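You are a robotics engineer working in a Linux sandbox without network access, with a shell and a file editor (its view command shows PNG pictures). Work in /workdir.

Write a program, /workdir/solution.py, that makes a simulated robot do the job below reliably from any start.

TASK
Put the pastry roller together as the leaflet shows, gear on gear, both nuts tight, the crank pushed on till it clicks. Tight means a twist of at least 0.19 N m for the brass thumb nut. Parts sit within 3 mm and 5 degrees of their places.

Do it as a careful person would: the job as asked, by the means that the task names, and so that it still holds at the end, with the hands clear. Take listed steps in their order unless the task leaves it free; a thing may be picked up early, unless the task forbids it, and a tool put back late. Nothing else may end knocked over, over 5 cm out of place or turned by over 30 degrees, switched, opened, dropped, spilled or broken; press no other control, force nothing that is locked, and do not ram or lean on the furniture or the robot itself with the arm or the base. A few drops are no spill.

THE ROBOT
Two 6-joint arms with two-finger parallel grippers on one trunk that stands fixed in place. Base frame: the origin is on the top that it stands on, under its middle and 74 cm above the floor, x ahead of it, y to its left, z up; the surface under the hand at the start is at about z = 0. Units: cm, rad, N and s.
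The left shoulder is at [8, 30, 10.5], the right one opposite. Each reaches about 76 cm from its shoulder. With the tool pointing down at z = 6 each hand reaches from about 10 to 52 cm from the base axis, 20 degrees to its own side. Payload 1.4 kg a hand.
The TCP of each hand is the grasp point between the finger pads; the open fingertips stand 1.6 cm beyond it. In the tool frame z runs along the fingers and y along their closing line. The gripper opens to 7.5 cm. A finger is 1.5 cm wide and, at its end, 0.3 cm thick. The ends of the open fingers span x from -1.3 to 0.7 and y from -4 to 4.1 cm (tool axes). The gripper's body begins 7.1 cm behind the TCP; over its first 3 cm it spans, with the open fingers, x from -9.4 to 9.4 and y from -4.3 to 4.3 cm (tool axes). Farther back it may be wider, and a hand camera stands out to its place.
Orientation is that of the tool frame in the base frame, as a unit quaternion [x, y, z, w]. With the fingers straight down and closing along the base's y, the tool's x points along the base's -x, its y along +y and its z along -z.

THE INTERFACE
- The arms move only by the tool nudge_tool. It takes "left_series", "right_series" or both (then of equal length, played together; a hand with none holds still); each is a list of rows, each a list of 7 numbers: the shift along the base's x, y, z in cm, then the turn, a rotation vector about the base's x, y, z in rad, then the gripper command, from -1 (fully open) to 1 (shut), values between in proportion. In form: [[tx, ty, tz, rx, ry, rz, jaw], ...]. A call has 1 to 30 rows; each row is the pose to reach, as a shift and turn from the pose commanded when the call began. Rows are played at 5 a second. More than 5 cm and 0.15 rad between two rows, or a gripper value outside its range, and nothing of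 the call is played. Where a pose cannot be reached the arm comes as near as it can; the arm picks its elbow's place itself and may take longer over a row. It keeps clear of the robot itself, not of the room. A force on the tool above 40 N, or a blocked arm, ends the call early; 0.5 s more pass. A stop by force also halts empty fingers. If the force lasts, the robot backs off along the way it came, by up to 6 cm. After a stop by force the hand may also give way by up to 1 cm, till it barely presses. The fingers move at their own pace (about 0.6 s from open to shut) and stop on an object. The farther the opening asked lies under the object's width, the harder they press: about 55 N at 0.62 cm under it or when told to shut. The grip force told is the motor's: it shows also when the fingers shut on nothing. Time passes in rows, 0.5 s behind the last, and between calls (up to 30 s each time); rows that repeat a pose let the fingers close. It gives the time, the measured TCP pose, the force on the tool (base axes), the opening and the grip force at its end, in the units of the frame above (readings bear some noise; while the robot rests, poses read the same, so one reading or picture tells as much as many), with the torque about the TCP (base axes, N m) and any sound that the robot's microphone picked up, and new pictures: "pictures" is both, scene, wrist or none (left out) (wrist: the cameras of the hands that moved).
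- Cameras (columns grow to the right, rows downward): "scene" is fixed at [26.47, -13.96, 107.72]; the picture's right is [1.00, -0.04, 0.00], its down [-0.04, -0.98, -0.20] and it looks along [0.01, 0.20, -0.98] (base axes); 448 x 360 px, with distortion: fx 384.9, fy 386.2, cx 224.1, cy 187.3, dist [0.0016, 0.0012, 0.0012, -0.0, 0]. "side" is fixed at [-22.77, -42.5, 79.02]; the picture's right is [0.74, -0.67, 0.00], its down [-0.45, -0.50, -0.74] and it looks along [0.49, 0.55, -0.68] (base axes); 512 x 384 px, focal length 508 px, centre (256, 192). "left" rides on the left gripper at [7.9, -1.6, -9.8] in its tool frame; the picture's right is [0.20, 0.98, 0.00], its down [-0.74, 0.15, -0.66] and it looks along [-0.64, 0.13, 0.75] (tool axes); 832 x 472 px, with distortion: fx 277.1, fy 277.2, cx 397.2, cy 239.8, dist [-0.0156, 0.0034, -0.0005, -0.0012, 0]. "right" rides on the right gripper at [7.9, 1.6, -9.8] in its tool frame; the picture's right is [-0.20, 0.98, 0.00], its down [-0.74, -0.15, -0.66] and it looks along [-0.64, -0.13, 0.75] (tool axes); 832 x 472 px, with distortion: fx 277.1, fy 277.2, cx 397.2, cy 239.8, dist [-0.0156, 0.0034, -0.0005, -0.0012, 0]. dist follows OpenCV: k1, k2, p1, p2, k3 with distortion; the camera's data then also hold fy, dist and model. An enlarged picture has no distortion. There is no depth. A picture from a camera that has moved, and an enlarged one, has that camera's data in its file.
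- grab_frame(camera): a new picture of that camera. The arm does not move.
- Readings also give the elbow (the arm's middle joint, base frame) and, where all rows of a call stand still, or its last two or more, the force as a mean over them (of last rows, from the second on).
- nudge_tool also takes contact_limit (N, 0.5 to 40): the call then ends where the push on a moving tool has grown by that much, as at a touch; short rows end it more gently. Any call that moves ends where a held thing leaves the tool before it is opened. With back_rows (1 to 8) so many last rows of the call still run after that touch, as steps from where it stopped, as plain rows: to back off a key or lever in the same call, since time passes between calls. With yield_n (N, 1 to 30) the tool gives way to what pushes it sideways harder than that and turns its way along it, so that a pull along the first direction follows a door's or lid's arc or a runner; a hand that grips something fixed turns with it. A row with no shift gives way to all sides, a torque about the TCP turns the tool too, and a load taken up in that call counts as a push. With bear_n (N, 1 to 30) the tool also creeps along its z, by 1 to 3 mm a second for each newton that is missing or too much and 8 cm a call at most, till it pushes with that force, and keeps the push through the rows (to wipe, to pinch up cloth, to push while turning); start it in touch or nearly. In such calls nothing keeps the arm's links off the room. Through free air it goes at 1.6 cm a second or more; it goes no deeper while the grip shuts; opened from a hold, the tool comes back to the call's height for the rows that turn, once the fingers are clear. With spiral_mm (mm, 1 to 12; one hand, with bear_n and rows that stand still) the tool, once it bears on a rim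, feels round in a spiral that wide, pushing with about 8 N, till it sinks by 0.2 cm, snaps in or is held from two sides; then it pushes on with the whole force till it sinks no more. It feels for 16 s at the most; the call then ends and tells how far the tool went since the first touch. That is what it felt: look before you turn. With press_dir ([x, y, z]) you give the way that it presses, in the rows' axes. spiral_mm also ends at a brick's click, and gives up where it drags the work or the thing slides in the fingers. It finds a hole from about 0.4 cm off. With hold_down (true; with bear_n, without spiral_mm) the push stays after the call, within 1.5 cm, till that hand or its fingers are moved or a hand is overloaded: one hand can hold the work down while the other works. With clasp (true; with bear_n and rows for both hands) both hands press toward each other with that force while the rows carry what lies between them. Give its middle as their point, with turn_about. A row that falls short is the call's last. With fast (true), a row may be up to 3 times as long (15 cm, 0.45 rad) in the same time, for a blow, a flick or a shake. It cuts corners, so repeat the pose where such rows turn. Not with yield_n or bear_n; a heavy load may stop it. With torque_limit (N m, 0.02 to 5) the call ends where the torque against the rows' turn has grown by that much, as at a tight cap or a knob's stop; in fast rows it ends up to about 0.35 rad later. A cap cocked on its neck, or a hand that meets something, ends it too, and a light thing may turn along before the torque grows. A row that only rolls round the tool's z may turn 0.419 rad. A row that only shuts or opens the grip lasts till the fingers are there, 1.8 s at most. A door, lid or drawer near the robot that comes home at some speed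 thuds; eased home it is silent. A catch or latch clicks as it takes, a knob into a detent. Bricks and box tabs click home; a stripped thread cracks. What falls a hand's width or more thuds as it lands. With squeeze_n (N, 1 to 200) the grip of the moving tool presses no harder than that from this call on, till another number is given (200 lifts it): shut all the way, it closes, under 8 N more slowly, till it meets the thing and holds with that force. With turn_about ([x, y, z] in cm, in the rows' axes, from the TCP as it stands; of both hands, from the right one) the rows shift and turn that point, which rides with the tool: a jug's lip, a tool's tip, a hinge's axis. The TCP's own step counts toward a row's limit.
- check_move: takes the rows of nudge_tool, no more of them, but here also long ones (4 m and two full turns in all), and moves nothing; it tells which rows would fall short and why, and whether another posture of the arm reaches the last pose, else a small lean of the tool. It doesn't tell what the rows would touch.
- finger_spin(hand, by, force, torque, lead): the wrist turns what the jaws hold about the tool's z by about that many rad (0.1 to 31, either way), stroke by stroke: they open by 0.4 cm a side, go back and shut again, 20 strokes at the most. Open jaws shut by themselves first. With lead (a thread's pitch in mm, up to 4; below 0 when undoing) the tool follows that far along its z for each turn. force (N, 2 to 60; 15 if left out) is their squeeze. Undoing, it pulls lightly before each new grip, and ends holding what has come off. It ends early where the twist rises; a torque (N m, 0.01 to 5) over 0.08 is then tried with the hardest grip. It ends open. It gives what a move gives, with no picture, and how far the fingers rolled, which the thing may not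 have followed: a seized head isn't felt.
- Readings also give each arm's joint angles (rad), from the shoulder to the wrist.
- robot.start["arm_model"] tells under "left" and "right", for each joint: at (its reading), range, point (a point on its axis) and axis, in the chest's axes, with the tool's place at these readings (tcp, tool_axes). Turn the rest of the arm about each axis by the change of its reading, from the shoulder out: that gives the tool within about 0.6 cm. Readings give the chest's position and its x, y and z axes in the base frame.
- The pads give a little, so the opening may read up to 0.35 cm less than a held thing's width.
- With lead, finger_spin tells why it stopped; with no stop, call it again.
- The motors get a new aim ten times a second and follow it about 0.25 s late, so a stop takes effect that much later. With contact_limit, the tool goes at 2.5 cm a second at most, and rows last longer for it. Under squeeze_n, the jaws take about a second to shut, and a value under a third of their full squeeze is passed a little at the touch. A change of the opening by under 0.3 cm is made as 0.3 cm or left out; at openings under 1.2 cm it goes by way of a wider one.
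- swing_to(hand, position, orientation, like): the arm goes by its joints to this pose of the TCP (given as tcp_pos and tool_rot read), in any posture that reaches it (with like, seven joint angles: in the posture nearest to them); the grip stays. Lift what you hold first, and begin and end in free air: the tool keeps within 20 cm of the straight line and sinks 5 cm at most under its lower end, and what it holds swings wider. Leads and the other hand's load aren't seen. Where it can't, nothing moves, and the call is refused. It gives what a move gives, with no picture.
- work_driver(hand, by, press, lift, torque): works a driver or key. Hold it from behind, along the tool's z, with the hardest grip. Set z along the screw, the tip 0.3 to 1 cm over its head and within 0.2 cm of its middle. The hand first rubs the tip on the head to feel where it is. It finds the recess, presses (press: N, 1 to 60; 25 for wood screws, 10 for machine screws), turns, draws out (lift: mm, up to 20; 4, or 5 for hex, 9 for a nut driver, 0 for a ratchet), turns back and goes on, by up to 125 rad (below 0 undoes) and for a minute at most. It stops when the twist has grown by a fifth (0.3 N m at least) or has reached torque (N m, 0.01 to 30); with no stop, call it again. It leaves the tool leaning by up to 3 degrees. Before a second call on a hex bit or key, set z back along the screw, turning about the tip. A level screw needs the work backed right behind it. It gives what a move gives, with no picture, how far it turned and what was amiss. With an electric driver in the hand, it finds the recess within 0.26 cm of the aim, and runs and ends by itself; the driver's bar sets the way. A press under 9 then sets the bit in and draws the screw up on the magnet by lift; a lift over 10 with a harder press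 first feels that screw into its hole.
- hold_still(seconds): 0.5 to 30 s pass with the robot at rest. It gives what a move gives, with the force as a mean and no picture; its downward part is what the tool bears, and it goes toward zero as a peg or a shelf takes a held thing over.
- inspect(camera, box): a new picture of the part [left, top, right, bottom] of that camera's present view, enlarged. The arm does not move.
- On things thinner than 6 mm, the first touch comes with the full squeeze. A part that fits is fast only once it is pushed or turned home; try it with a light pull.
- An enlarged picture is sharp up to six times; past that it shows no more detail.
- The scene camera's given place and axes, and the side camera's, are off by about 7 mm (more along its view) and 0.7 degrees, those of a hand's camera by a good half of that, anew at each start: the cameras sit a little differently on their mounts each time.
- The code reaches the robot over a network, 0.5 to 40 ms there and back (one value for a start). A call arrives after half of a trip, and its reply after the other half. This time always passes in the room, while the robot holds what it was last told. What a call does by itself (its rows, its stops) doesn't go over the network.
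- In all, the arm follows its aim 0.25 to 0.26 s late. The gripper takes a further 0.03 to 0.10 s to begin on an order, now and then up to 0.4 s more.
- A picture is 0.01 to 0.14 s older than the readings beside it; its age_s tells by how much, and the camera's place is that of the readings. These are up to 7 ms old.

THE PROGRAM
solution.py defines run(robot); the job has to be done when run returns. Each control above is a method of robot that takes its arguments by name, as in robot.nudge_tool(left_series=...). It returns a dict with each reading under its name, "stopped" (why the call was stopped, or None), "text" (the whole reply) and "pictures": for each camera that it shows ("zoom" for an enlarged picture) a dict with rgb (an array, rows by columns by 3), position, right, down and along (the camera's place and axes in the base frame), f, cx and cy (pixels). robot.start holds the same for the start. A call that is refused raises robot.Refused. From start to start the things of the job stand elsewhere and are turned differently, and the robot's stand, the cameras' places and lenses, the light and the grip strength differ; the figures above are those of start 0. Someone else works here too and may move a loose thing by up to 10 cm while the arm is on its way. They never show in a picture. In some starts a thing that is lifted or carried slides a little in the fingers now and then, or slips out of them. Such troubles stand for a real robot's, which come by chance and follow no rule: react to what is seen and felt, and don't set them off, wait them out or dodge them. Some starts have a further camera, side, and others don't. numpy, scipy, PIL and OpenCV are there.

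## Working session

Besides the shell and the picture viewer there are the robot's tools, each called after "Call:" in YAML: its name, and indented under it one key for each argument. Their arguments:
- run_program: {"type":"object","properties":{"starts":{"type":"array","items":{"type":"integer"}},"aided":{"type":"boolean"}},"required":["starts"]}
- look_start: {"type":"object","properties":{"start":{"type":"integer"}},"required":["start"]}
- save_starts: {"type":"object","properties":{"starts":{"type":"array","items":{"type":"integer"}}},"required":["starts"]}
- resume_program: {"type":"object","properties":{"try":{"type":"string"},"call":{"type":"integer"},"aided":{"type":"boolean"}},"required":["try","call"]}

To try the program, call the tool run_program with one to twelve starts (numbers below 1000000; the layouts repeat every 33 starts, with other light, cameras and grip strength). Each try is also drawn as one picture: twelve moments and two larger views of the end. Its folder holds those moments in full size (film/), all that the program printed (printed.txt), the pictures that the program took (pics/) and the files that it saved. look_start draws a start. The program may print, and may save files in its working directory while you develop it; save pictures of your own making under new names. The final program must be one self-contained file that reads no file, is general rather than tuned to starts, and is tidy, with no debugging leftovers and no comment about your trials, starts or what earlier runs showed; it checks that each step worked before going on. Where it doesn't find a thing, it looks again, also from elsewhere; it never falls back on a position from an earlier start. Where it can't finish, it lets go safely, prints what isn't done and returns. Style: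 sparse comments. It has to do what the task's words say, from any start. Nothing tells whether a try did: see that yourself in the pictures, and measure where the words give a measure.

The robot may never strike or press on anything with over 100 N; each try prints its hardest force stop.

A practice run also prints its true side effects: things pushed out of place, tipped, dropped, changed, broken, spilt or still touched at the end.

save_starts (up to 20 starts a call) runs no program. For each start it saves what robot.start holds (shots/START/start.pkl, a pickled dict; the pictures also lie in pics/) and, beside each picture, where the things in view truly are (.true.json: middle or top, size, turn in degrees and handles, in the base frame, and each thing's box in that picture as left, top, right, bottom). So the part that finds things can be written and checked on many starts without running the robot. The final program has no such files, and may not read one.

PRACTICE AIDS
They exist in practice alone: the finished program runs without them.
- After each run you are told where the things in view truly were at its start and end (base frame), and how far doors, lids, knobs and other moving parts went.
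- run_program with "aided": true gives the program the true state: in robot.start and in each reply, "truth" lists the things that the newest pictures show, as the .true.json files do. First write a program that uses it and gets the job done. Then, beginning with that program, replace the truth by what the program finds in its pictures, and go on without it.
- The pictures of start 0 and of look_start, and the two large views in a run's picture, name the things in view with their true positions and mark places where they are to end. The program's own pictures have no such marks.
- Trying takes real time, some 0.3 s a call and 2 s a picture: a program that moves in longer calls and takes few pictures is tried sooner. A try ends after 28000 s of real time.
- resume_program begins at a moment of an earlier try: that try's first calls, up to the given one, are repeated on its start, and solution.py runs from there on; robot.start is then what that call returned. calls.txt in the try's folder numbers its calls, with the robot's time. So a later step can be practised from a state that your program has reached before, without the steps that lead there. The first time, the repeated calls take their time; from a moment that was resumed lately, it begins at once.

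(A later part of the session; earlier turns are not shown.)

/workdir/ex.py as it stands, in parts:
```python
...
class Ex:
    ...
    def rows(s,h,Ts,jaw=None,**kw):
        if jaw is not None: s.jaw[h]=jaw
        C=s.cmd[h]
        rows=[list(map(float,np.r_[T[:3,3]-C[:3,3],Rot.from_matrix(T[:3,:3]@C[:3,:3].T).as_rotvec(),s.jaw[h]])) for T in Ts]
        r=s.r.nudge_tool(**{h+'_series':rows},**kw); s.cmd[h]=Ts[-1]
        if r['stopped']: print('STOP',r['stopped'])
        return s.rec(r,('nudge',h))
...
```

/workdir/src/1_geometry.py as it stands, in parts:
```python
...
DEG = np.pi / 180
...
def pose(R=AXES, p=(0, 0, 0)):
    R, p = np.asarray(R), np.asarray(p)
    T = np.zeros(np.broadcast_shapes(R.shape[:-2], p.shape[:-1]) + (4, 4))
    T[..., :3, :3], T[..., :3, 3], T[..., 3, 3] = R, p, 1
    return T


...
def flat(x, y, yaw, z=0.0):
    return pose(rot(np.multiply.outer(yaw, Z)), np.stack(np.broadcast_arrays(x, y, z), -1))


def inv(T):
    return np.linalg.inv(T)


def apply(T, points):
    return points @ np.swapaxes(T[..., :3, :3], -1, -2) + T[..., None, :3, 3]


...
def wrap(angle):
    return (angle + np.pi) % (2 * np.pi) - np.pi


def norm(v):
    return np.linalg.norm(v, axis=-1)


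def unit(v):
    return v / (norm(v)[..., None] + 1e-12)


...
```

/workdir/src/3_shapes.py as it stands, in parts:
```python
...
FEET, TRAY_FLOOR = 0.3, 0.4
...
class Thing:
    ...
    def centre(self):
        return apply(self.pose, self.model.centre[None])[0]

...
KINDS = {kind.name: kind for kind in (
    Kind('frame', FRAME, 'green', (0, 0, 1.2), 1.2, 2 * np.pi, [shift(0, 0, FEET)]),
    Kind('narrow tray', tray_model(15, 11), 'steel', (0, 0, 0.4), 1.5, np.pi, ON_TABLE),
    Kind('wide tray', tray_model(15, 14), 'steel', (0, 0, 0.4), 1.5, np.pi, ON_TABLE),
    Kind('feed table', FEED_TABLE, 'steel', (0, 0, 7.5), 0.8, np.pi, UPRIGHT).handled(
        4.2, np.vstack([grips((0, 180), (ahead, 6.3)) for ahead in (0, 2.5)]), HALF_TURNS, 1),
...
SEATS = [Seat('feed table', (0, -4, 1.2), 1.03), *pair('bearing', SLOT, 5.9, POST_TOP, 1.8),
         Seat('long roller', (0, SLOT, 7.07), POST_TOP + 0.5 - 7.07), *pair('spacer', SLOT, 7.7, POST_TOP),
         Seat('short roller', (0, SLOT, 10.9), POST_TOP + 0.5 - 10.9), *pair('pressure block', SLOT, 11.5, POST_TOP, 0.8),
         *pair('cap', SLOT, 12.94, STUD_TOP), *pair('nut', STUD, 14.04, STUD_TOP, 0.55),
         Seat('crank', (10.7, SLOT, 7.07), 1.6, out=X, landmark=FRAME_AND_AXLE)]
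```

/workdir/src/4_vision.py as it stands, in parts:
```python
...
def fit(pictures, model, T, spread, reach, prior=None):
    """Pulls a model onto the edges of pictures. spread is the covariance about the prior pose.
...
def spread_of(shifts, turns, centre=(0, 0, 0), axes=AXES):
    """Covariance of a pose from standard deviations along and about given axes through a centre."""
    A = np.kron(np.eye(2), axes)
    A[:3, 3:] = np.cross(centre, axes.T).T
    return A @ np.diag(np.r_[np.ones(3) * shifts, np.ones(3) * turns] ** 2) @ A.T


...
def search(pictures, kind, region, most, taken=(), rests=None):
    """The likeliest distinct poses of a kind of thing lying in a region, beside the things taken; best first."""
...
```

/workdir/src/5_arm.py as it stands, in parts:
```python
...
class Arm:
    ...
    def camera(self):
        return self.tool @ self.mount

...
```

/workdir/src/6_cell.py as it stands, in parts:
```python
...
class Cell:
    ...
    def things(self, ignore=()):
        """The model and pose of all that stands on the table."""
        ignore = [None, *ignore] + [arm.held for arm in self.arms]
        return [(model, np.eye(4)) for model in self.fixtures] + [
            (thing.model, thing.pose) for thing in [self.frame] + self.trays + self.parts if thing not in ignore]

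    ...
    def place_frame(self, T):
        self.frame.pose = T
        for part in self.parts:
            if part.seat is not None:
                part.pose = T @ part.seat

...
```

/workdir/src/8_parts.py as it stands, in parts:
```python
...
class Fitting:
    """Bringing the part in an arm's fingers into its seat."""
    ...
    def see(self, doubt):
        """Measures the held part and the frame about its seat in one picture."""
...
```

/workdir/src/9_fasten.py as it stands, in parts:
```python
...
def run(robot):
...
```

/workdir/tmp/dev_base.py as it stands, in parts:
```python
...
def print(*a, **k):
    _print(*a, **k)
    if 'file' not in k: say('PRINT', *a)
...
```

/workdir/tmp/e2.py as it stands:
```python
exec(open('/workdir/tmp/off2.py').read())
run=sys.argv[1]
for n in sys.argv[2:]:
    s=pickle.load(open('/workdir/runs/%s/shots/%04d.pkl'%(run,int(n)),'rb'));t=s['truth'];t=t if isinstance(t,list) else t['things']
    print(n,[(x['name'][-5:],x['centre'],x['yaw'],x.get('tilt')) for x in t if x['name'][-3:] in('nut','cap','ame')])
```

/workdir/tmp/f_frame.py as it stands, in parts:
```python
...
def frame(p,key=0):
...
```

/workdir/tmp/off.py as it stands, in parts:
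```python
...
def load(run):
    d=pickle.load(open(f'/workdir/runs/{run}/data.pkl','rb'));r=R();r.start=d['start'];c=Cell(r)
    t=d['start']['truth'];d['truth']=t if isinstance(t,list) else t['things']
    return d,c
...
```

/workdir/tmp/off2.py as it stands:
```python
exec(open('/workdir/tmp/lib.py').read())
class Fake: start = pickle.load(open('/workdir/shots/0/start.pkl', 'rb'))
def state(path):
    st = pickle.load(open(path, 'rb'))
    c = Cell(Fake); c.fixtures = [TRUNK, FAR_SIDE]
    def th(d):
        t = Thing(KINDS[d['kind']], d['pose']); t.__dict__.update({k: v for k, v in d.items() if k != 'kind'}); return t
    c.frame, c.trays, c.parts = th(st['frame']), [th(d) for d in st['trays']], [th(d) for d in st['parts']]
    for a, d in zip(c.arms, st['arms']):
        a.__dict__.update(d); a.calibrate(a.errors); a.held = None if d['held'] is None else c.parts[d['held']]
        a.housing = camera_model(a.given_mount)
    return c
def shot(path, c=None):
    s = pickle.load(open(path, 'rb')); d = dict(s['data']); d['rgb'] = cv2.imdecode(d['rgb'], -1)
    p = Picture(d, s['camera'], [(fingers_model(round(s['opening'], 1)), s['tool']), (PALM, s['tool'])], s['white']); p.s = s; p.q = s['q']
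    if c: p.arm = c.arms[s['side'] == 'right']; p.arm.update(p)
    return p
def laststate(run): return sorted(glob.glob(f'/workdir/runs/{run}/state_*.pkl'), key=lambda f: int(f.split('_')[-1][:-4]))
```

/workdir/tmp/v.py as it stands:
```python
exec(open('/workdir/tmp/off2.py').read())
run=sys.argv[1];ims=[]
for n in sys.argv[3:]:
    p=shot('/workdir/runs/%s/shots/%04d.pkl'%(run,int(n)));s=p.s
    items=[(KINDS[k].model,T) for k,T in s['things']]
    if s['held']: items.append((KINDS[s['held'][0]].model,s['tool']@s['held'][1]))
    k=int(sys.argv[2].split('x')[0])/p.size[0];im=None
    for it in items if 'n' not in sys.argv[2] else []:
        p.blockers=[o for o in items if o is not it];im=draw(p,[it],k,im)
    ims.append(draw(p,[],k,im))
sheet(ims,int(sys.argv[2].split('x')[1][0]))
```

View /workdir/tmp/a.png

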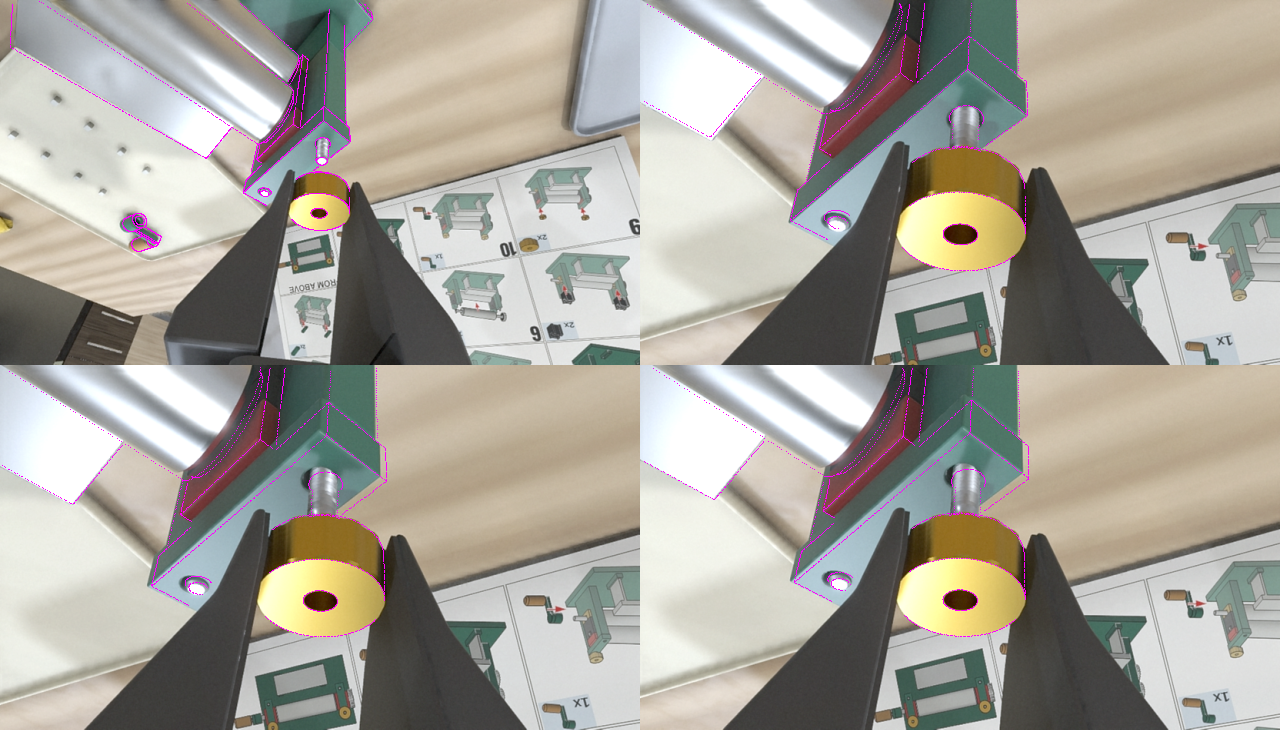

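```bash
cd /workdir && cat > tmp/t12.py <<'EOF'
exec(open('/workdir/tmp/off2.py').read())
import re
say=lambda *a:0
TN={'bearing':'brass bearing','spacer':'spacer block','pressure block':'pressure block','cap':'cheek cap','nut':'brass thumb nut','feed table':'feed table','crank':'crank','long roller':'long-axle roller','short roller':'short-axle roller'}
def tl(s): t=s['truth'] or [];return t if isinstance(t,list) else t['things']
def setup(run,n):
    """cell as it was before picture n"""
    c=state([f for f in laststate(run) if int(f.split('_')[-1][:-4])<=n][-1]);p=shot(f'/workdir/runs/{run}/shots/%04d.pkl'%n,c);s=p.s
    for a in c.arms: a.held=None
    arm=p.arm;arm.q=arm.goal=s['q'];arm.opening=s['opening'];F=c.frame.pose=s['things'][0][1]
    c.parts=[Thing(KINDS[k],T) for k,T in s['things'][1:]]
    for t in c.parts:
        if any(norm((inv(F)@t.pose)[:3,3]-x.pose[:3,3])<.01 for x in SEATS): t.seat=inv(F)@t.pose
    if s['held']:
        arm.held=Thing(KINDS[s['held'][0]],s['tool']@s['held'][1]);arm.grip=s['held'][1].copy();c.parts.append(arm.held)
    return c,arm,p
def sees(run):
    L=open(f'/workdir/runs/{run}/log.txt').read()
    a=sorted({int(x) for x in re.findall(r'\[(\d+) \S+ \S+\] see_held',L)}&{int(x) for x in re.findall(r'\[(\d+) \S+ \S+\] see_frame',L)})
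    return [(n,.4 if re.search(r'\[%d \S+ \S+\] see_held 0.09'%n,L) else .08 if re.search(r'\[%d \S+ \S+\] see_held 0.04'%n,L) else .2) for n in a]
def trueframe(run,s):
    F=[x for x in tl(s) if 'frame' in x['name']]
    if not F: return None
    last=[pickle.load(open(f,'rb')) for f in sorted(glob.glob(f'/workdir/runs/{run}/shots/*.pkl'))[-40:]] if run not in CACHE else CACHE[run];CACHE[run]=last
    yaw=F[0]['yaw']*DEG
    for z in last:
        B=[x['centre'] for x in tl(z) if x['name'] in('cheek cap','spacer block','brass bearing') and x['centre'][2]>6]
        if len(B)==6:
            B=np.array(B)[:,:2];side=np.sign((B-B.mean(0))@[np.cos(yaw),np.sin(yaw)]);d=side@B;y=np.arctan2(d[1],d[0])
            if abs(wrap(y-yaw))<.6*DEG: yaw=y
            break
    return flat(*F[0]['centre'][:2],yaw,FEET)
CACHE={}
def evaluate(run,kinds=None):
    out=[];carry=None
    for n,doubt in sees(run):
        c,arm,p=setup(run,n);part=arm.held
        if kinds and part.kind.name not in kinds: continue
        Ft=trueframe(run,p.s);cand=[x['centre'] for x in tl(p.s) if x['name']==TN[part.kind.name]]
        if doubt==.4: first=None
        elif carry: c.place_frame(carry[0]);arm.grip=carry[1]
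        seat=min((x for x in SEATS if x.kind is part.kind),key=lambda x:norm((c.frame.pose@x.pose)[:3,3]-part.centre))
        f=Fitting.__new__(Fitting);f.cell,f.arm,f.seat,f.part,f.twin=c,arm,seat,part,np.eye(4);arm.look=lambda *a:p
        f.pictures=carry[2] if doubt!=.4 and carry else []
        try: f.see(doubt)
        except Failed: continue
        carry=c.frame.pose,arm.grip,f.pictures
        if Ft is None or not cand or doubt==.4: continue
        ct=min(cand,key=lambda x:norm(np.array(x)-part.centre))
        e=apply(inv(c.frame.pose),part.centre[None])[0]-apply(inv(Ft),np.array([ct]))[0]
        ray=unit(inv(c.frame.pose)[:3,:3]@(part.centre-arm.camera[:3,3]))
        out.append((part.kind.name,run[-2:],n,e,e@ray,norm(e-ray*(e@ray))))
    return out
if __name__=='__main__':
    runs=sys.argv[2:];res=sum([evaluate(r,'bearing,spacer,pressure block,cap,nut,feed table'.split(',')) for r in runs],[])
    pickle.dump(res,open(f'/workdir/tmp/res{sys.argv[1]}.pkl','wb'))
EOF
cat > tmp/t12.sh <<'EOF'
cd /workdir; export OMP_NUM_THREADS=1
python tmp/t12.py 0 029_start1 029_start5 029_start6 & python tmp/t12.py 1 029_start3 029_start22; wait
python - <<'EOP'
import pickle,numpy as np
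res=sum([pickle.load(open(f'/workdir/tmp/res{i}.pkl','rb')) for i in (0,1)],[])
for nm in dict.fromkeys(r[0] for r in res):
    a=[r for r in res if r[0]==nm];g={}
    for r in a: g.setdefault((r[1],r[2]//22),[]).append(r)
    al=np.array([np.mean([x[4] for x in v]) for v in g.values()]);h=np.array([np.mean([np.hypot(*x[3][:2]) for x in v]) for v in g.values()])
    print(nm,len(a),'along mean %.2f sd %.2f | across %.2f | horiz rms %.2f max %.2f |'%(al.mean(),al.std(),np.mean([r[5] for r in a]),np.sqrt((h**2).mean()),h.max()),' '.join('%s:%.2f'%(k[0].strip('t'),x) for k,x in zip(g,al)))
EOP
EOF
time sh tmp/t12.sh
```

```text
feed table 7 along mean -0.01 sd 0.05 | across 0.08 | horiz rms 0.08 max 0.13 | 1:0.00 5:-0.02 6:0.00 6:0.08 3:-0.09 22:-0.04
bearing 12 along mean 0.02 sd 0.10 | across 0.10 | horiz rms 0.12 max 0.19 | 1:-0.08 1:-0.07 5:0.09 5:0.16 5:-0.02 5:0.15 6:-0.03 3:-0.10 3:0.13 22:-0.08
spacer 10 along mean 0.08 sd 0.11 | across 0.06 | horiz rms 0.13 max 0.23 | 1:-0.00 1:-0.11 5:0.25 5:0.20 6:0.07 6:0.08 3:-0.09 3:0.14 22:0.10 22:0.17
pressure block 10 along mean -0.02 sd 0.14 | across 0.05 | horiz rms 0.11 max 0.15 | 1:-0.13 1:-0.25 5:0.08 5:0.08 6:-0.16 6:-0.09 3:-0.15 3:0.13 22:0.13 22:0.11
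cap 10 along mean 0.24 sd 0.13 | across 0.10 | horiz rms 0.20 max 0.37 | 1:0.21 1:0.10 5:0.41 5:0.38 6:0.19 6:0.09 3:0.14 3:0.10 22:0.41 22:0.37
nut 59 along mean -0.33 sd 0.29 | across 0.11 | horiz rms 0.37 max 0.65 | 1:-0.10 1:-0.49 1:-0.46 1:-0.61 1:-0.45 1:-0.63 1:-0.36 1:-0.44 1:-0.61 1:-0.38 1:-0.51 1:-0.46 1:-0.45 1:-0.58 1:-0.40 1:-0.44 1:-0.67 5:0.36 5:-0.38 5:-0.39 5:-0.23 5:-0.30 6:0.03 6:0.08 3:-0.17 3:-0.72 3:-0.83 3:-0.24 3:-0.15 22:0.23 22:0.35
real	0m52.832s
user	1m14.657s
sys	0m4.013s
```

```bash
cd /workdir && cat > tmp/e3.py <<'EOF'
__name__='x';exec(open('/workdir/tmp/t12.py').read())
for run in ('029_start1','029_start5','029_start3','029_start22','029_start6'):
    print(run,[round(float(state(f).frame.pose[2,3]),2) for f in laststate(run)][:18])
    seen=set()
    for n,doubt in sees(run):
        c,arm,p=setup(run,n);part=arm.held
        if part.kind.name not in('cap','nut') or doubt!=.08: continue
        seat=min((x for x in SEATS if x.kind is part.kind),key=lambda x:norm((c.frame.pose@x.pose)[:3,3]-part.centre))
        if seat in seen: continue
        seen.add(seat)
        Ft=trueframe(run,p.s);cand=[x['centre'] for x in tl(p.s) if x['name']==TN[part.kind.name]];ct=min(cand,key=lambda x:norm(np.array(x)-part.centre))
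        ray=unit(part.centre-arm.camera[:3,3]);o=[]
        def along(T): return spread_of(.12,.4*DEG,(inv(T)@pose(AXES,part.centre))[:3,3])+np.outer(*[np.r_[T[:3,:3].T@ray,0,0,0]]*2)*.5**2
        p.blockers=c.things()
        H,_,f=fit([p],part.model,part.pose,along(part.pose),.1);o.append('held %.2f'%((H-part.pose)[:3,3]@ray))
        e=apply(inv(c.frame.pose),part.centre[None])[0]-apply(inv(Ft),np.array([ct]))[0]
        o.append('needed %.2f z%.2f'%(e@c.frame.pose[:3,:3].T@ray,(c.frame.pose@seat.pose)[2,3]-seat.pose[2,3]))
        for t in [c.frame]+[t for t in c.parts if t.seat is not None and (norm(t.centre-part.centre)<7 or t.kind.name=='short roller')]:
            p.blockers=c.things([t])+[(part.model,part.pose)]
            T,told,f=fit([p],t.model,t.pose,along(t.pose),.15);m=(inv(t.pose)@pose(AXES,part.centre))[:,3];v=np.r_[t.pose[:3,:3].T@ray,0,0,0]
            o.append('%s %.2f±%.2f f%.2f'%(t.kind.name[:5],((T-t.pose)@m)[:3]@ray,np.sqrt(v@inv(told+inv(along(t.pose)))@v),f))
        print('  ',part.kind.name,n,' | '.join(o))
EOF
OMP_NUM_THREADS=1 python tmp/e3.py
```

```text
029_start1 [0.3, 0.3, 0.27, 0.35, 0.27, 0.33, 0.37, 0.22, 0.29, 0.24, 0.23, 0.46, 0.49, 0.41, 0.17, 0.09, 0.07, 0.16]
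   cap 339 held -0.02 | needed 0.13 z0.38 | frame -0.14±0.07 f0.73 | press -0.03±0.03 f0.54 | space -1.09±0.05 f0.41 | short 0.06±0.03 f0.77
   cap 358 held -0.00 | needed -0.02 z0.33 | frame -0.29±0.06 f0.58 | press -0.17±0.03 f0.73 | space -0.28±0.05 f0.65 | short -0.08±0.04 f0.63
   nut 375 held -0.02 | needed -0.08 z0.47 | frame 0.47±0.13 f0.60 | cap 0.10±0.04 f0.61 | press -0.47±0.14 f0.57 | short -0.25±0.03 f0.58
   nut 453 held -0.04 | needed -0.39 z0.17 | frame 0.05±0.06 f0.76 | cap -0.02±0.03 f0.66 | press -0.23±0.05 f0.60 | short -0.44±0.18 f0.44
029_start5 [0.3, 0.3, 0.39, 0.45, 0.37, 0.47, 0.48, 0.37, 0.54, 0.47, 0.33, 0.41, 0.51, 0.56, 0.71, 0.63, 0.51, 0.19]
   cap 336 held -0.04 | needed 0.29 z0.54 | frame -0.23±0.08 f0.48 | press -0.01±0.03 f0.62 | space -1.71±0.05 f0.41 | short 0.08±0.03 f0.56
   cap 370 held -0.05 | needed 0.33 z0.58 | frame -0.28±0.07 f0.57 | press 0.21±0.03 f0.73 | space -0.47±0.14 f0.66 | short 0.58±0.04 f0.72
   nut 390 held -0.05 | needed 0.33 z0.68 | frame -0.26±0.21 f0.87 | cap 0.46±0.04 f0.76 | press 0.12±0.06 f0.61 | short 0.01±0.16 f0.75
   nut 453 held -0.15 | needed -0.31 z0.27 | frame 0.04±0.17 f0.66 | cap -0.01±0.06 f0.80 | press -0.06±0.35 f0.92 | short 0.00±0.52 f0.00
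029_start3 [0.3, 0.3, 0.31, 0.27, 0.43, 0.31, 0.29, 0.46, 0.32, 0.23, 0.23, 0.3, 0.44, 0.42, 0.41, 0.18, -0.01, 0.3]
   cap 381 held -0.03 | needed -0.01 z0.41 | frame -0.40±0.07 f0.56 | press -0.09±0.03 f0.63 | space -0.22±0.06 f0.61 | short -0.01±0.03 f0.65
   cap 400 held -0.03 | needed 0.09 z0.35 | frame -0.13±0.05 f0.62 | space 0.02±0.12 f0.81 | short 0.16±0.03 f0.79 | press -0.14±0.03 f0.80
   nut 421 held -0.01 | needed -0.24 z0.38 | frame -0.48±0.07 f0.78 | cap 0.16±0.04 f0.77 | press 0.70±0.03 f0.68 | short 0.38±0.03 f0.60
   nut 510 held -0.02 | needed -0.64 z0.09 | frame 0.14±0.06 f0.68 | cap -0.26±0.03 f0.67 | short -0.05±0.17 f0.41 | press -0.45±0.05 f0.75
029_start22 [0.3, 0.3, 0.14, 0.17, 0.4, 0.33, 0.33, 0.42, 0.29, 0.34, 0.57, 0.54, 0.69, 0.8, 0.8, 0.8, 0.8, 0.3]
   cap 303 held -0.06 | needed 0.21 z0.39 | frame -0.34±0.07 f0.67 | press -0.07±0.03 f0.69 | space -0.14±0.03 f0.72 | short 0.43±0.04 f0.47
   cap 322 held -0.06 | needed 0.28 z0.57 | frame -0.17±0.07 f0.63 | press 0.18±0.03 f0.71 | space -0.61±0.11 f0.54 | short 0.70±0.04 f0.74
   nut 341 held -0.02 | needed 0.23 z0.84 | frame -0.04±0.12 f0.47 | cap 0.20±0.06 f0.50 | press -0.34±0.10 f0.66 | short 0.82±0.06 f0.67
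   nut 402 held -0.04 | needed 0.45 z0.82 | frame -0.37±0.06 f0.74 | cap 0.43±0.04 f0.78 | press 0.21±0.03 f0.71 | short 1.14±0.05 f0.75
029_start6 [0.3, 0.3, 0.41, 0.26, 0.32, 0.27, 0.31, 0.28, 0.25, 0.18, 0.29, 0.39, 0.42, 0.42, 0.29, 0.29, 0.25]
   cap 291 held -0.00 | needed 0.06 z0.33 | frame -0.18±0.04 f0.63 | press -0.02±0.04 f0.59 | space -0.51±0.06 f0.57 | short 0.09±0.03 f0.64
   cap 309 held -0.02 | needed 0.20 z0.45 | frame 0.46±0.09 f0.66 | press 0.18±0.03 f0.80 | space -0.04±0.17 f0.54 | short 0.28±0.04 f0.55
   nut 343 held -0.03 | needed -0.11 z0.26 | frame -0.57±0.05 f0.58 | cap -0.17±0.03 f0.76 | press -0.12±0.02 f0.80 | short -0.28±0.04 f0.36
   nut 411 held -0.07 | needed 0.07 z0.24 | frame -0.05±0.07 f0.61 | cap -0.07±0.04 f0.74 | press -0.22±0.05 f0.83 | short 0.55±0.17 f0.42
```

```bash
cd /workdir && grep -v "learn\|ALL" runs/029_start6/log.txt | awk '/SEAT 11/{f=1} f' | grep -v "stroke\|see_held 0.5" | head -60 | cut -c1-150; grep -v "learn\|ALL" runs/029_start6/log.txt | tail -50 | grep -v see_ | cut -c1-130 | awk 'NR<12 || NR>36'; OMP_NUM_THREADS=1 python tmp/v.py 029_start5 640x2 146 150 180 182
```

```text
[316 776s 897] saved SEAT 11
[316 776s 897] FETCH nut left [-0.   -0.34  1.87] [ 0.    0.24 -0.97] [  0.   0. 165.] False
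[318 781s 902] confirm nut 0.75 1.02 [ 0.08 -0.02  0.06  0.    0.   -0.  ]
[320 787s 907] gripped 2.44 [-0.11 -0.06  0.04]
[321 787s 908] see_held 0.15 0.76 [ 0.04 -0.17 -0.02 -0.26 -0.39 -0.02]
[322 789s 911]   note 6 2.3 ['stopped in row 6 (left hand): the held thing left the tool; the commanded pose is now the measured one'] {'stopped in ro
[322 789s 911]   ! nudge_tool stopped in row 6 (left hand): the held thing left the tool; the commanded pose is now the measured one []
[322 789s 911] PRINT Mishap: the nut slipped from the fingers.
[323 789s 912] saved mishap
[327 799s 920] see_frame 0.5432300070419096 [ 0.08  0.33 -0.12  0.   -0.01 -0.01]
[332 813s 932] confirm nut 0.6 1.08 [ 0.09 -0.18  0.04 -0.01 -0.   -0.  ]
[332 813s 933] found nut [42.56 40.13  0.77] 1.47
[332 813s 933] FETCH nut left [-0.17  0.3   1.87] [ 0.12 -0.21 -0.97] [  0.   0. -45.] False
[334 816s 937] confirm nut 0.76 0.91 [-0.09 -0.04  0.09 -0.    0.   -0.03]
[336 822s 941] gripped 2.48 [-0.04 -0.04  0.02]
[337 822s 942] see_held 0.15 0.78 [-0.1   0.09 -0.04  0.27 -0.03 -0.02]
[341 831s 956] see_held 0.09666666666666666 0.73 [-0.01  0.02  0.02 -0.07 -0.03 -0.  ]
[341 831s 956] see_frame 0.6 [-0.02  0.06 -0.04  0.02  0.09 -0.82]
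[341 831s 956] lowest [0.53 0.53 0.53 0.58 0.66 0.8  0.93 1.07 1.17 1.23] 0.2043094291308858
[343 835s 961] see_held 0.043333333333333335 0.75 [-0.01  0.01  0.    0.18 -0.   -0.  ]
[343 835s 961] see_frame 0.77 [ 0.03  0.18  0.03  0.05 -0.12 -0.33]
[345 842s 970] before [0.   0.02 1.58]
[346 844s 975] after [-0.07 -0.13  0.63]
[347 845s 980] on stud [-0.06 -0.15  0.62]
[350 848s 984] gauge nut 0.61 [-0.01  0.15  0.71 -0.58  0.08 -0.  ] [0.04 0.11 0.06]
[383 935s 1184] gauge nut 0.67 [-0.1   0.04  0.15  0.05  0.34  0.  ] [-0.02 -0.27 -0.11]
[385 937s 1190] tight 11.459155902616475 [0.12, 0.01, 0.34] 2.41
[386 938s 1193] tight 14.610423775835987 [-0.02, -0.1, 0.42] 2.41
[387 938s 1195] tight 16.32929716122847 [0.05, -0.01, 0.52] 2.41
[389 942s 1199] saved SEAT 12
[389 942s 1199] FETCH nut left [ 0.17 -0.3   1.87] [-0.12  0.21 -0.97] [  0.   0. 180.] False
[391 946s 1203] confirm nut 0.01 0.16 [ 0.57 -0.19 -0.04  0.    0.   -0.  ]
[391 946s 1203] PRINT Mishap: the nut is not where it was.
[392 946s 1203] saved mishap
[395 956s 1211] see_frame 0.461040303159451 [ 0.1  -0.09 -0.02 -0.    0.01  0.01]
[400 972s 1225] found nut [46.64 45.42  0.8 ] 1.35
[400 972s 1225] FETCH nut left [-0.17  0.3   1.87] [ 0.12 -0.21 -0.97] [0. 0. 0.] False
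[402 977s 1229] confirm nut 0.41 1.01 [ 0.09  0.13 -0.12 -0.   -0.   -0.  ]
[405 986s 1241] gripped 2.44 [-0.08 -0.07  0.26]
[406 986s 1242] see_held 0.15 0.41 [-0.08  0.07  0.02  0.65 -0.1  -0.03]
[409 993s 1254] see_held 0.09666666666666666 0.49 [ 0.04 -0.04 -0.03 -0.4  -0.14  0.01]
[409 993s 1254] see_frame 0.57 [ 0.02 -0.16 -0.06  0.12  0.03  0.08]
[409 993s 1254] lowest [0.46 0.59 0.73 0.86 0.93 1.06 1.19 1.23 1.35 1.35] 0.21385255765592182
[411 997s 1261] see_held 0.043333333333333335 0.42 [-0.02  0.01  0.01  0.    0.02 -0.01]
[411 997s 1261] see_frame 0.61 [-0.05 -0.01  0.02  0.03  0.01 -0.04]
[413 1004s 1272] before [0.02 0.04 1.64]
[414 1006s 1276] after [ 0.06 -0.11  0.84]
[415 1007s 1280] on stud [ 0.06 -0.12  0.84]
[418 1010s 1285] gauge nut 0.13 [ 0.03 -0.04  0.02  0.91  0.21  0.  ] [ 0.23 -0.23 -0.06]
[420 1015s 1290] gauge nut 0.15 [ 0.05  0.09 -1.35 -2.08 -0.51 -0.  ] [-0.03  0.05 -0.15]
[422 1022s 1296] gauge nut 0.3 [ 0.01  0.   -0.76 -0.57 -0.01  0.  ] [0.01 0.2  0.07]
[516 1297s 1753] PRINT Mishap: the nut did not get tight.
[517 1297s 1753] saved mishap
[520 1305s 1760] see_frame 0.46034746902301754 [ 0.14 -0.01  0.17 -0.01 -0.01  0.01]
[420 1015s 1290] gauge nut 0.15 [ 0.05  0.09 -1.35 -2.08 -0.51 -0.  ] [-0.03  0.05 -0.15]
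[422 1022s 1296] gauge nut 0.3 [ 0.01  0.   -0.76 -0.57 -0.01  0.  ] [0.01 0.2  0.07]
[425 1034s 1321] stroke [-0.01, -0.03, 0.04] 0.2 2.24 [-0.12  0.01 -0.28] 0.005389133001752144
[427 1040s 1330] stroke [0.06, -0.03, 0.05] 0.0 2.24 [-0.09  0.   -0.28] 0.005505448340077601
[429 1046s 1339] stroke [0.03, 0.01, 0.06] 0.0 2.24 [-0.03  0.11 -0.24] 0.0017008049412829962
[431 1052s 1348] stroke [0.05, -0.05, 0.01] 0.1 2.24 [-0.08  0.06 -0.29] 0.00047173759587937347
[433 1058s 1358] stroke [0.0, -0.07, 0.02] 0.0 2.24 [-0.06  0.07 -0.24] 0.0008393925883147801
[435 1064s 1368] stroke [-0.01, -0.03, 0.06] 0.1 2.24 [-0.04  0.06 -0.26] 0.00029921266474164376
[437 1070s 1378] stroke [-0.03, -0.03, 0.04] 0.0 2.24 [-0.11  0.06 -0.23] 0.0019186854652071261
[439 1075s 1387] stroke [0.01, -0.03, 0.05] 0.0 2.24 [-0.07  0.03 -0.26] 0.001623359359478771
[441 1081s 1396] stroke [0.06, -0.03, 0.05] 0.0 2.24 [-0.19  0.08 -0.28] 0.006618135264419678
[493 1232s 1651] stroke [0.03, -0.02, 0.04] 0.0 2.24 [-0.13  0.02 -0.25] -0.0006382853095019403
[495 1239s 1662] stroke [0.05, -0.05, 0.04] 0.2 2.24 [-0.04  0.09 -0.28] -0.0020185237238443676
[497 1245s 1672] stroke [0.03, -0.06, 0.08] 0.0 2.24 [-0.15  0.1  -0.29] -0.0038376425657808966
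[499 1251s 1682] stroke [0.08, -0.01, 0.07] 0.0 2.24 [-0.07  0.14 -0.24] 0.0013426215903713512
[501 1257s 1690] stroke [0.06, -0.02, 0.07] 0.0 2.24 [-0.05  0.07 -0.27] 0.002751833629463629
[503 1262s 1698] stroke [0.09, -0.06, 0.05] 0.2 2.24 [-0.09  0.08 -0.27] -0.002224501085545727
[505 1268s 1709] stroke [0.02, 0.04, 0.06] 0.0 2.24 [-0.07  0.08 -0.23] 0.003803044371631481
[507 1274s 1719] stroke [0.1, -0.06, 0.04] 0.1 2.24 [-0.08  0.09 -0.23] -0.003015310263162485
[509 1280s 1729] stroke [0.02, 0.04, 0.08] 0.1 2.24 [-0.11  0.11 -0.28] -0.0006675553044990234
[511 1285s 1738] stroke [0.0, -0.01, 0.06] 0.2 2.24 [-0.08  0.11 -0.28] -0.0037883353729022406
[513 1291s 1748] stroke [0.09, 0.01, 0.04] 0.0 2.24 [-0.08  0.09 -0.27] 0.0003369538652935322
[516 1297s 1753] PRINT Mishap: the nut did not get tight.
[517 1297s 1753] saved mishap
```

View /workdir/tmp/a.png

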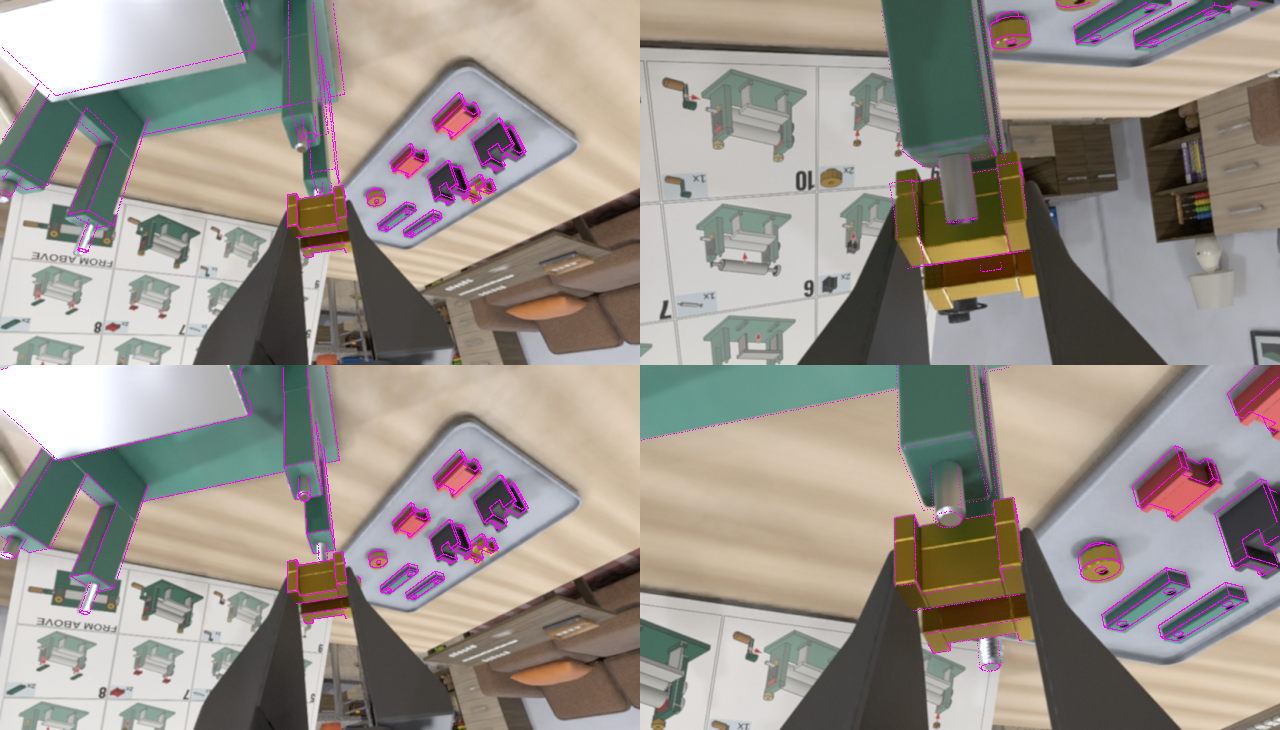

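```bash
cd /workdir && grep "ALL" runs/029_start6/log.txt | grep -o "^\[[0-9]*\|thumb nut[^;]*" | tr '\n' ' '; echo; python tmp/e2.py 029_start6 321 332 391 400 406 411 418 | sed 's/(.frame[^)]*), //; s/(.k cap[^)]*), //g'; grep "ALL" runs/029_start3/log.txt | head -1 | grep -o "ure block[^;]*"; grep -v "learn\|ALL" runs/029_start3/log.txt | grep "^\[\(29[5-9]\|30[0-9]\) " | cut -c1-160;  OMP_NUM_THREADS=1 python tmp/v.py 029_start6 500x3n 321 400 402 406 411 418
```

```text
[323 thumb nut [38.0, 41.0, 1.2] y-90 t0 thumb nut [41.9, 39.5, 1.2] y-35 t180 [392 thumb nut [23.5, 14.7, 15.1] y-112 t0 thumb nut [46.1, 44.8, 1.2] y-34 t180 [517 thumb nut [23.5, 14.7, 15.1] y-112 t0 thumb nut [36.2, 32.2, 1.0] y-171 t37 
321 [('b nut', [38.0, 41.0, 1.2], -90.0, 0), ('b nut', [44.3, 41.0, 1.2], -88.0, 0)]
332 [('b nut', [38.0, 41.0, 1.2], -90.0, 0), ('b nut', [41.9, 39.5, 1.2], -35.0, 180)]
391 [('b nut', [23.5, 14.7, 15.1], -112.0, 0), ('b nut', [46.1, 44.8, 1.2], -34.0, 180)]
400 [('b nut', [23.5, 14.7, 15.1], -112.0, 0), ('b nut', [46.1, 44.8, 1.2], -34.0, 180)]
406 [('b nut', [23.5, 14.7, 15.1], -112.0, 0), ('b nut', [46.0, 44.7, 1.2], -36.0, 179)]
411 [('b nut', [23.5, 14.7, 15.1], -112.0, 0), ('b nut', [32.0, 29.6, 17.1], -11.0, 179)]
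418 [('b nut', [23.5, 14.7, 15.1], -112.0, 0), ('b nut', [36.2, 32.2, 1.0], -171.0, 37)]
ure block [32.0, 42.8, 1.1] y42 t0
ure block [22.8, 1.6, 12.5] y-123 t0
[297 780s 918] gauge pressure block 0.73 [ 0.05  0.04  0.05  1.51 -0.54  0.4 ] [0.03 0.22 0.21]
[297 780s 918] saved SEAT 8
[297 780s 920] FETCH pressure block left [-0.   -0.14  2.19] [ 0.    0.34 -0.94] [0. 0. 0.] (array([24.45, 34.65]), np.float64(-134.45767352888873))
[299 786s 925] confirm pressure block 0.73 0.64 [0.08 0.26 0.54 0.01 0.   0.01]
[301 792s 930] gripped 2.6 [ 0.1  -0.   -0.09]
[302 792s 931] see_held 0.15 0.71 [-0.01 -0.05 -0.    0.26  0.04 -0.28]
[306 804s 948] see_held 0.1 0.68 [ 0.   -0.    0.01 -0.16  0.02  0.21]
[306 804s 948] see_held 0.5 0.68 [ 0.   -0.    0.01 -0.18  0.01  0.21]
[307 809s 955] laid [0.42 0.15 0.53]
[309 812s 958] FETCH pressure block left [-0.   -0.2   2.25] [ 0.  0. -1.] [  0.   0. 180.] False
```

View /workdir/tmp/a.png

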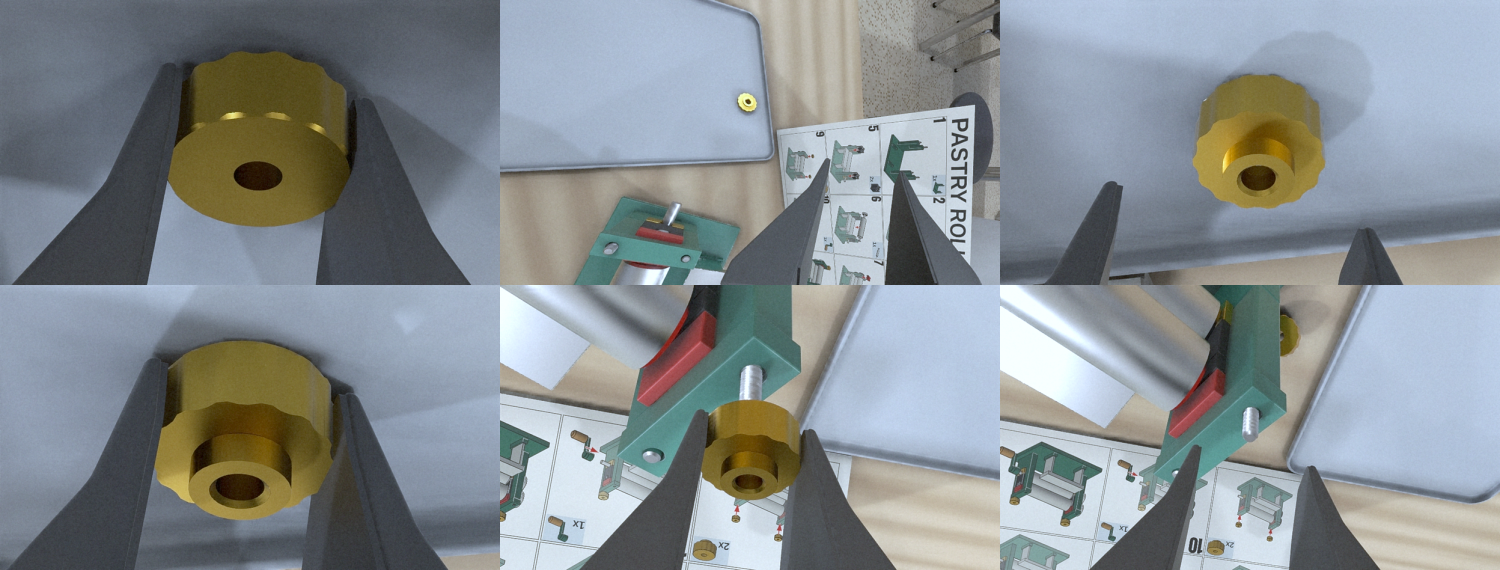

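```bash
cd /workdir && python - <<'EOF'
import re,glob,numpy as np
for f in sorted(glob.glob('runs/029_*/log.txt')):
    kind='';rows={}
    for l in open(f):
        m=re.search(r'FETCH (.*?) (left|right)',l)
        if m: kind=m[1]
        m=re.match(r'\[(\d+) .*see_held (\S+) (\S+) \[(.*)\]',l)
        if m: rows.setdefault((int(m[1]),kind),[]).append((float(m[2]),float(m[3]),np.array(m[4].split(),float)))
    for (n,k),r in rows.items():
        if any(np.linalg.norm(x[2][:3])>.3 or np.linalg.norm(x[2][3:])>3.5 for x in r) or max(x[1] for x in r)<.4:
            print(f[9:16],n,k,' | '.join('%.2f %.2fcm %.0fdeg'%(x[1],np.linalg.norm(x[2][:3]),np.linalg.norm(x[2][3:])) for x in r))
EOF
grep -h "before\|after\|push\|gauge crank" runs/029_start{5,22,3}/log.txt | awk '/push/{p=1} {a[NR]=$0} /gauge crank/{for(i=NR-8;i<=NR;i++)print a[i]; print ""}' | cut -c1-130
```

```text
start1/ 192 long roller 0.29 0.50cm 0deg | 0.43 1.46cm 1deg
start1/ 269 short roller 0.70 0.13cm 0deg | 0.45 0.32cm 4deg
start1/ 271 short roller 0.74 0.02cm 0deg | 0.30 0.41cm 5deg
start1/ 308 pressure block 0.71 0.01cm 1deg | 0.41 0.48cm 8deg
start22 150 bearing 0.63 0.04cm 1deg | 0.25 1.12cm 26deg
start22 217 spacer 0.62 0.02cm 0deg | 0.41 0.36cm 1deg
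start22 253 pressure block 0.67 0.02cm 1deg | 0.36 1.34cm 7deg
start22 270 pressure block 0.69 0.01cm 0deg | 0.42 0.41cm 19deg
start22 285 pressure block 0.67 0.01cm 0deg | 0.33 0.38cm 4deg
start22 545 crank 0.64 0.33cm 4deg
start22 573 crank 0.85 0.02cm 0deg | 0.30 0.75cm 16deg
start3/ 134 feed table 0.36 0.09cm 1deg
start3/ 140 feed table 0.38 0.05cm 0deg | 0.23 3.56cm 23deg
start3/ 160 bearing 0.70 0.01cm 1deg | 0.33 0.76cm 31deg
start3/ 178 bearing 0.67 0.01cm 1deg | 0.41 1.06cm 34deg
start3/ 195 long roller 0.36 0.37cm 2deg
start3/ 263 short roller 0.39 0.11cm 0deg
start3/ 346 pressure block 0.68 0.02cm 0deg | 0.38 0.14cm 10deg
start3/ 362 pressure block 0.66 0.03cm 0deg | 0.37 0.23cm 15deg
start5/ 99 feed table 0.44 0.03cm 0deg | 0.32 0.71cm 2deg
start5/ 117 bearing 0.60 0.08cm 1deg | 0.60 0.64cm 31deg
start5/ 119 bearing 0.63 0.03cm 1deg | 0.73 0.45cm 28deg
start5/ 133 bearing 0.70 0.16cm 0deg | 0.63 0.59cm 3deg
start5/ 146 bearing 0.60 0.04cm 1deg | 0.69 0.71cm 30deg
start5/ 180 bearing 0.62 0.02cm 1deg | 0.69 0.73cm 31deg
start5/ 182 bearing 0.61 0.01cm 1deg | 0.62 0.39cm 28deg
start5/ 200 bearing 0.60 0.05cm 0deg | 0.63 0.42cm 20deg
start5/ 202 bearing 0.65 0.02cm 0deg | 0.66 0.38cm 20deg
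start5/ 254 spacer 0.40 0.11cm 3deg | 0.66 0.58cm 3deg
start5/ 334 cap 0.64 0.05cm 0deg | 0.40 0.58cm 27deg
start5/ 368 cap 0.54 0.05cm 0deg | 0.42 0.49cm 9deg
start5/ 478 nut 0.64 0.01cm 0deg | 0.16 0.36cm 22deg
start5/ 513 nut 0.69 0.02cm 0deg | 0.09 1.38cm 32deg
start6/ 114 feed table 0.36 0.50cm 2deg
start6/ 118 feed table 0.40 0.19cm 1deg | 0.56 0.40cm 1deg
start6/ 152 bearing 0.77 0.02cm 0deg | 0.74 0.80cm 40deg
start6/ 167 bearing 0.77 0.01cm 0deg | 0.67 0.68cm 30deg
start6/ 169 bearing 0.77 0.01cm 0deg | 0.43 0.24cm 10deg
start6/ 202 spacer 0.40 0.26cm 3deg | 0.65 0.92cm 4deg
start6/ 204 spacer 0.74 0.02cm 0deg | 0.38 0.84cm 4deg
start6/ 409 nut 0.49 0.06cm 0deg | 0.29 0.46cm 16deg
[515 1290s 1770] before [-0.02  0.01  1.65]
[516 1292s 1777] after [-0.1  -0.08  0.79]
[574 1425s 2034] before [ 1.94 -0.01  0.  ]
[575 1427s 2039] after [ 0.97 -0.08  0.04]
[577 1429s 2048] push 4 [-0.17 -0.06  0.05] [1.8, -2.4, -0.8] 2.08
[578 1430s 2052] push 8 [-0.32 -0.08  0.11] [0.9, -6.2, -2.2] 2.08
[579 1431s 2055] push 12 [-0.45 -0.07  0.1 ] [6.4, -8.3, -1.6] 2.08
[580 1432s 2059] push 16 [-0.64 -0.05  0.12] [8.1, -12.2, 0.2] 2.08
[584 1436s 2075] gauge crank 0.0 [-0.  0. -0. -0. -0.  0.] [-0.01 -0.08  0.07]

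[516 1292s 1777] after [-0.1  -0.08  0.79]
[574 1425s 2034] before [ 1.94 -0.01  0.  ]
[575 1427s 2039] after [ 0.97 -0.08  0.04]
[577 1429s 2048] push 4 [-0.17 -0.06  0.05] [1.8, -2.4, -0.8] 2.08
[578 1430s 2052] push 8 [-0.32 -0.08  0.11] [0.9, -6.2, -2.2] 2.08
[579 1431s 2055] push 12 [-0.45 -0.07  0.1 ] [6.4, -8.3, -1.6] 2.08
[580 1432s 2059] push 16 [-0.64 -0.05  0.12] [8.1, -12.2, 0.2] 2.08
[584 1436s 2075] gauge crank 0.0 [-0.  0. -0. -0. -0.  0.] [-0.01 -0.08  0.07]
[586 1443s 2081] gauge crank 0.4 [-0.09  0.01 -0.14 -0.8   0.69  0.18] [-0.19  0.09  0.1 ]

[576 1453s 2008] before [ 1.8  -0.08 -0.21]
[577 1457s 2018] after [ 1.49 -0.06 -0.63]
[578 1460s 2026] after [ 1.41 -0.1  -0.17]
[579 1463s 2035] after [ 1.39 -0.12 -0.25]
[580 1466s 2045] after [ 0.19 -0.14  0.16]
[582 1470s 2058] push 4 [-0.08  0.06  0.01] [3.6, 4.4, -0.6] 2.07
[583 1470s 2061] push 8 [-0.18  0.12  0.11] [5.5, 7.7, -0.4] 2.07
[584 1472s 2064] push 12 [-0.35  0.14  0.34] [6.9, 10.7, -0.1] 2.07
[588 1476s 2074] gauge crank 0.2 [ 0.62  0.03  0.01  3.91 -2.05 -0.93] [-0.13 -0.09  0.04]

[577 1457s 2018] after [ 1.49 -0.06 -0.63]
[578 1460s 2026] after [ 1.41 -0.1  -0.17]
[579 1463s 2035] after [ 1.39 -0.12 -0.25]
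[580 1466s 2045] after [ 0.19 -0.14  0.16]
[582 1470s 2058] push 4 [-0.08  0.06  0.01] [3.6, 4.4, -0.6] 2.07
[583 1470s 2061] push 8 [-0.18  0.12  0.11] [5.5, 7.7, -0.4] 2.07
[584 1472s 2064] push 12 [-0.35  0.14  0.34] [6.9, 10.7, -0.1] 2.07
[588 1476s 2074] gauge crank 0.2 [ 0.62  0.03  0.01  3.91 -2.05 -0.93] [-0.13 -0.09  0.04]
[590 1482s 2088] gauge crank 0.75 [ 0.07  0.    0.    2.42 -1.51  2.1 ] [ 0.16 -0.41  0.21]

[582 1436s 1988] after [-0.02 -0.    0.82]
[715 1768s 2495] before [ 1.88 -0.    0.07]
[716 1770s 2499] after [ 1.39 -0.26 -0.07]
[717 1773s 2509] after [0.19 0.04 0.18]
[719 1775s 2517] push 4 [ 0.   -0.15  0.18] [3.7, 4.5, -0.1] 2.09
[720 1776s 2520] push 8 [-0.17 -0.08  0.24] [7.0, 6.6, -0.9] 2.09
[721 1777s 2523] push 12 [-0.31 -0.08  0.25] [5.0, 8.5, -1.3] 2.09
[722 1778s 2526] push 16 [-0.51 -0.    0.32] [9.0, 10.0, -1.1] 2.09
[726 1782s 2538] gauge crank 0.33 [-0.08  0.07  0.    2.33  0.2   0.24] [-0.04 -0.07  0.15]
```

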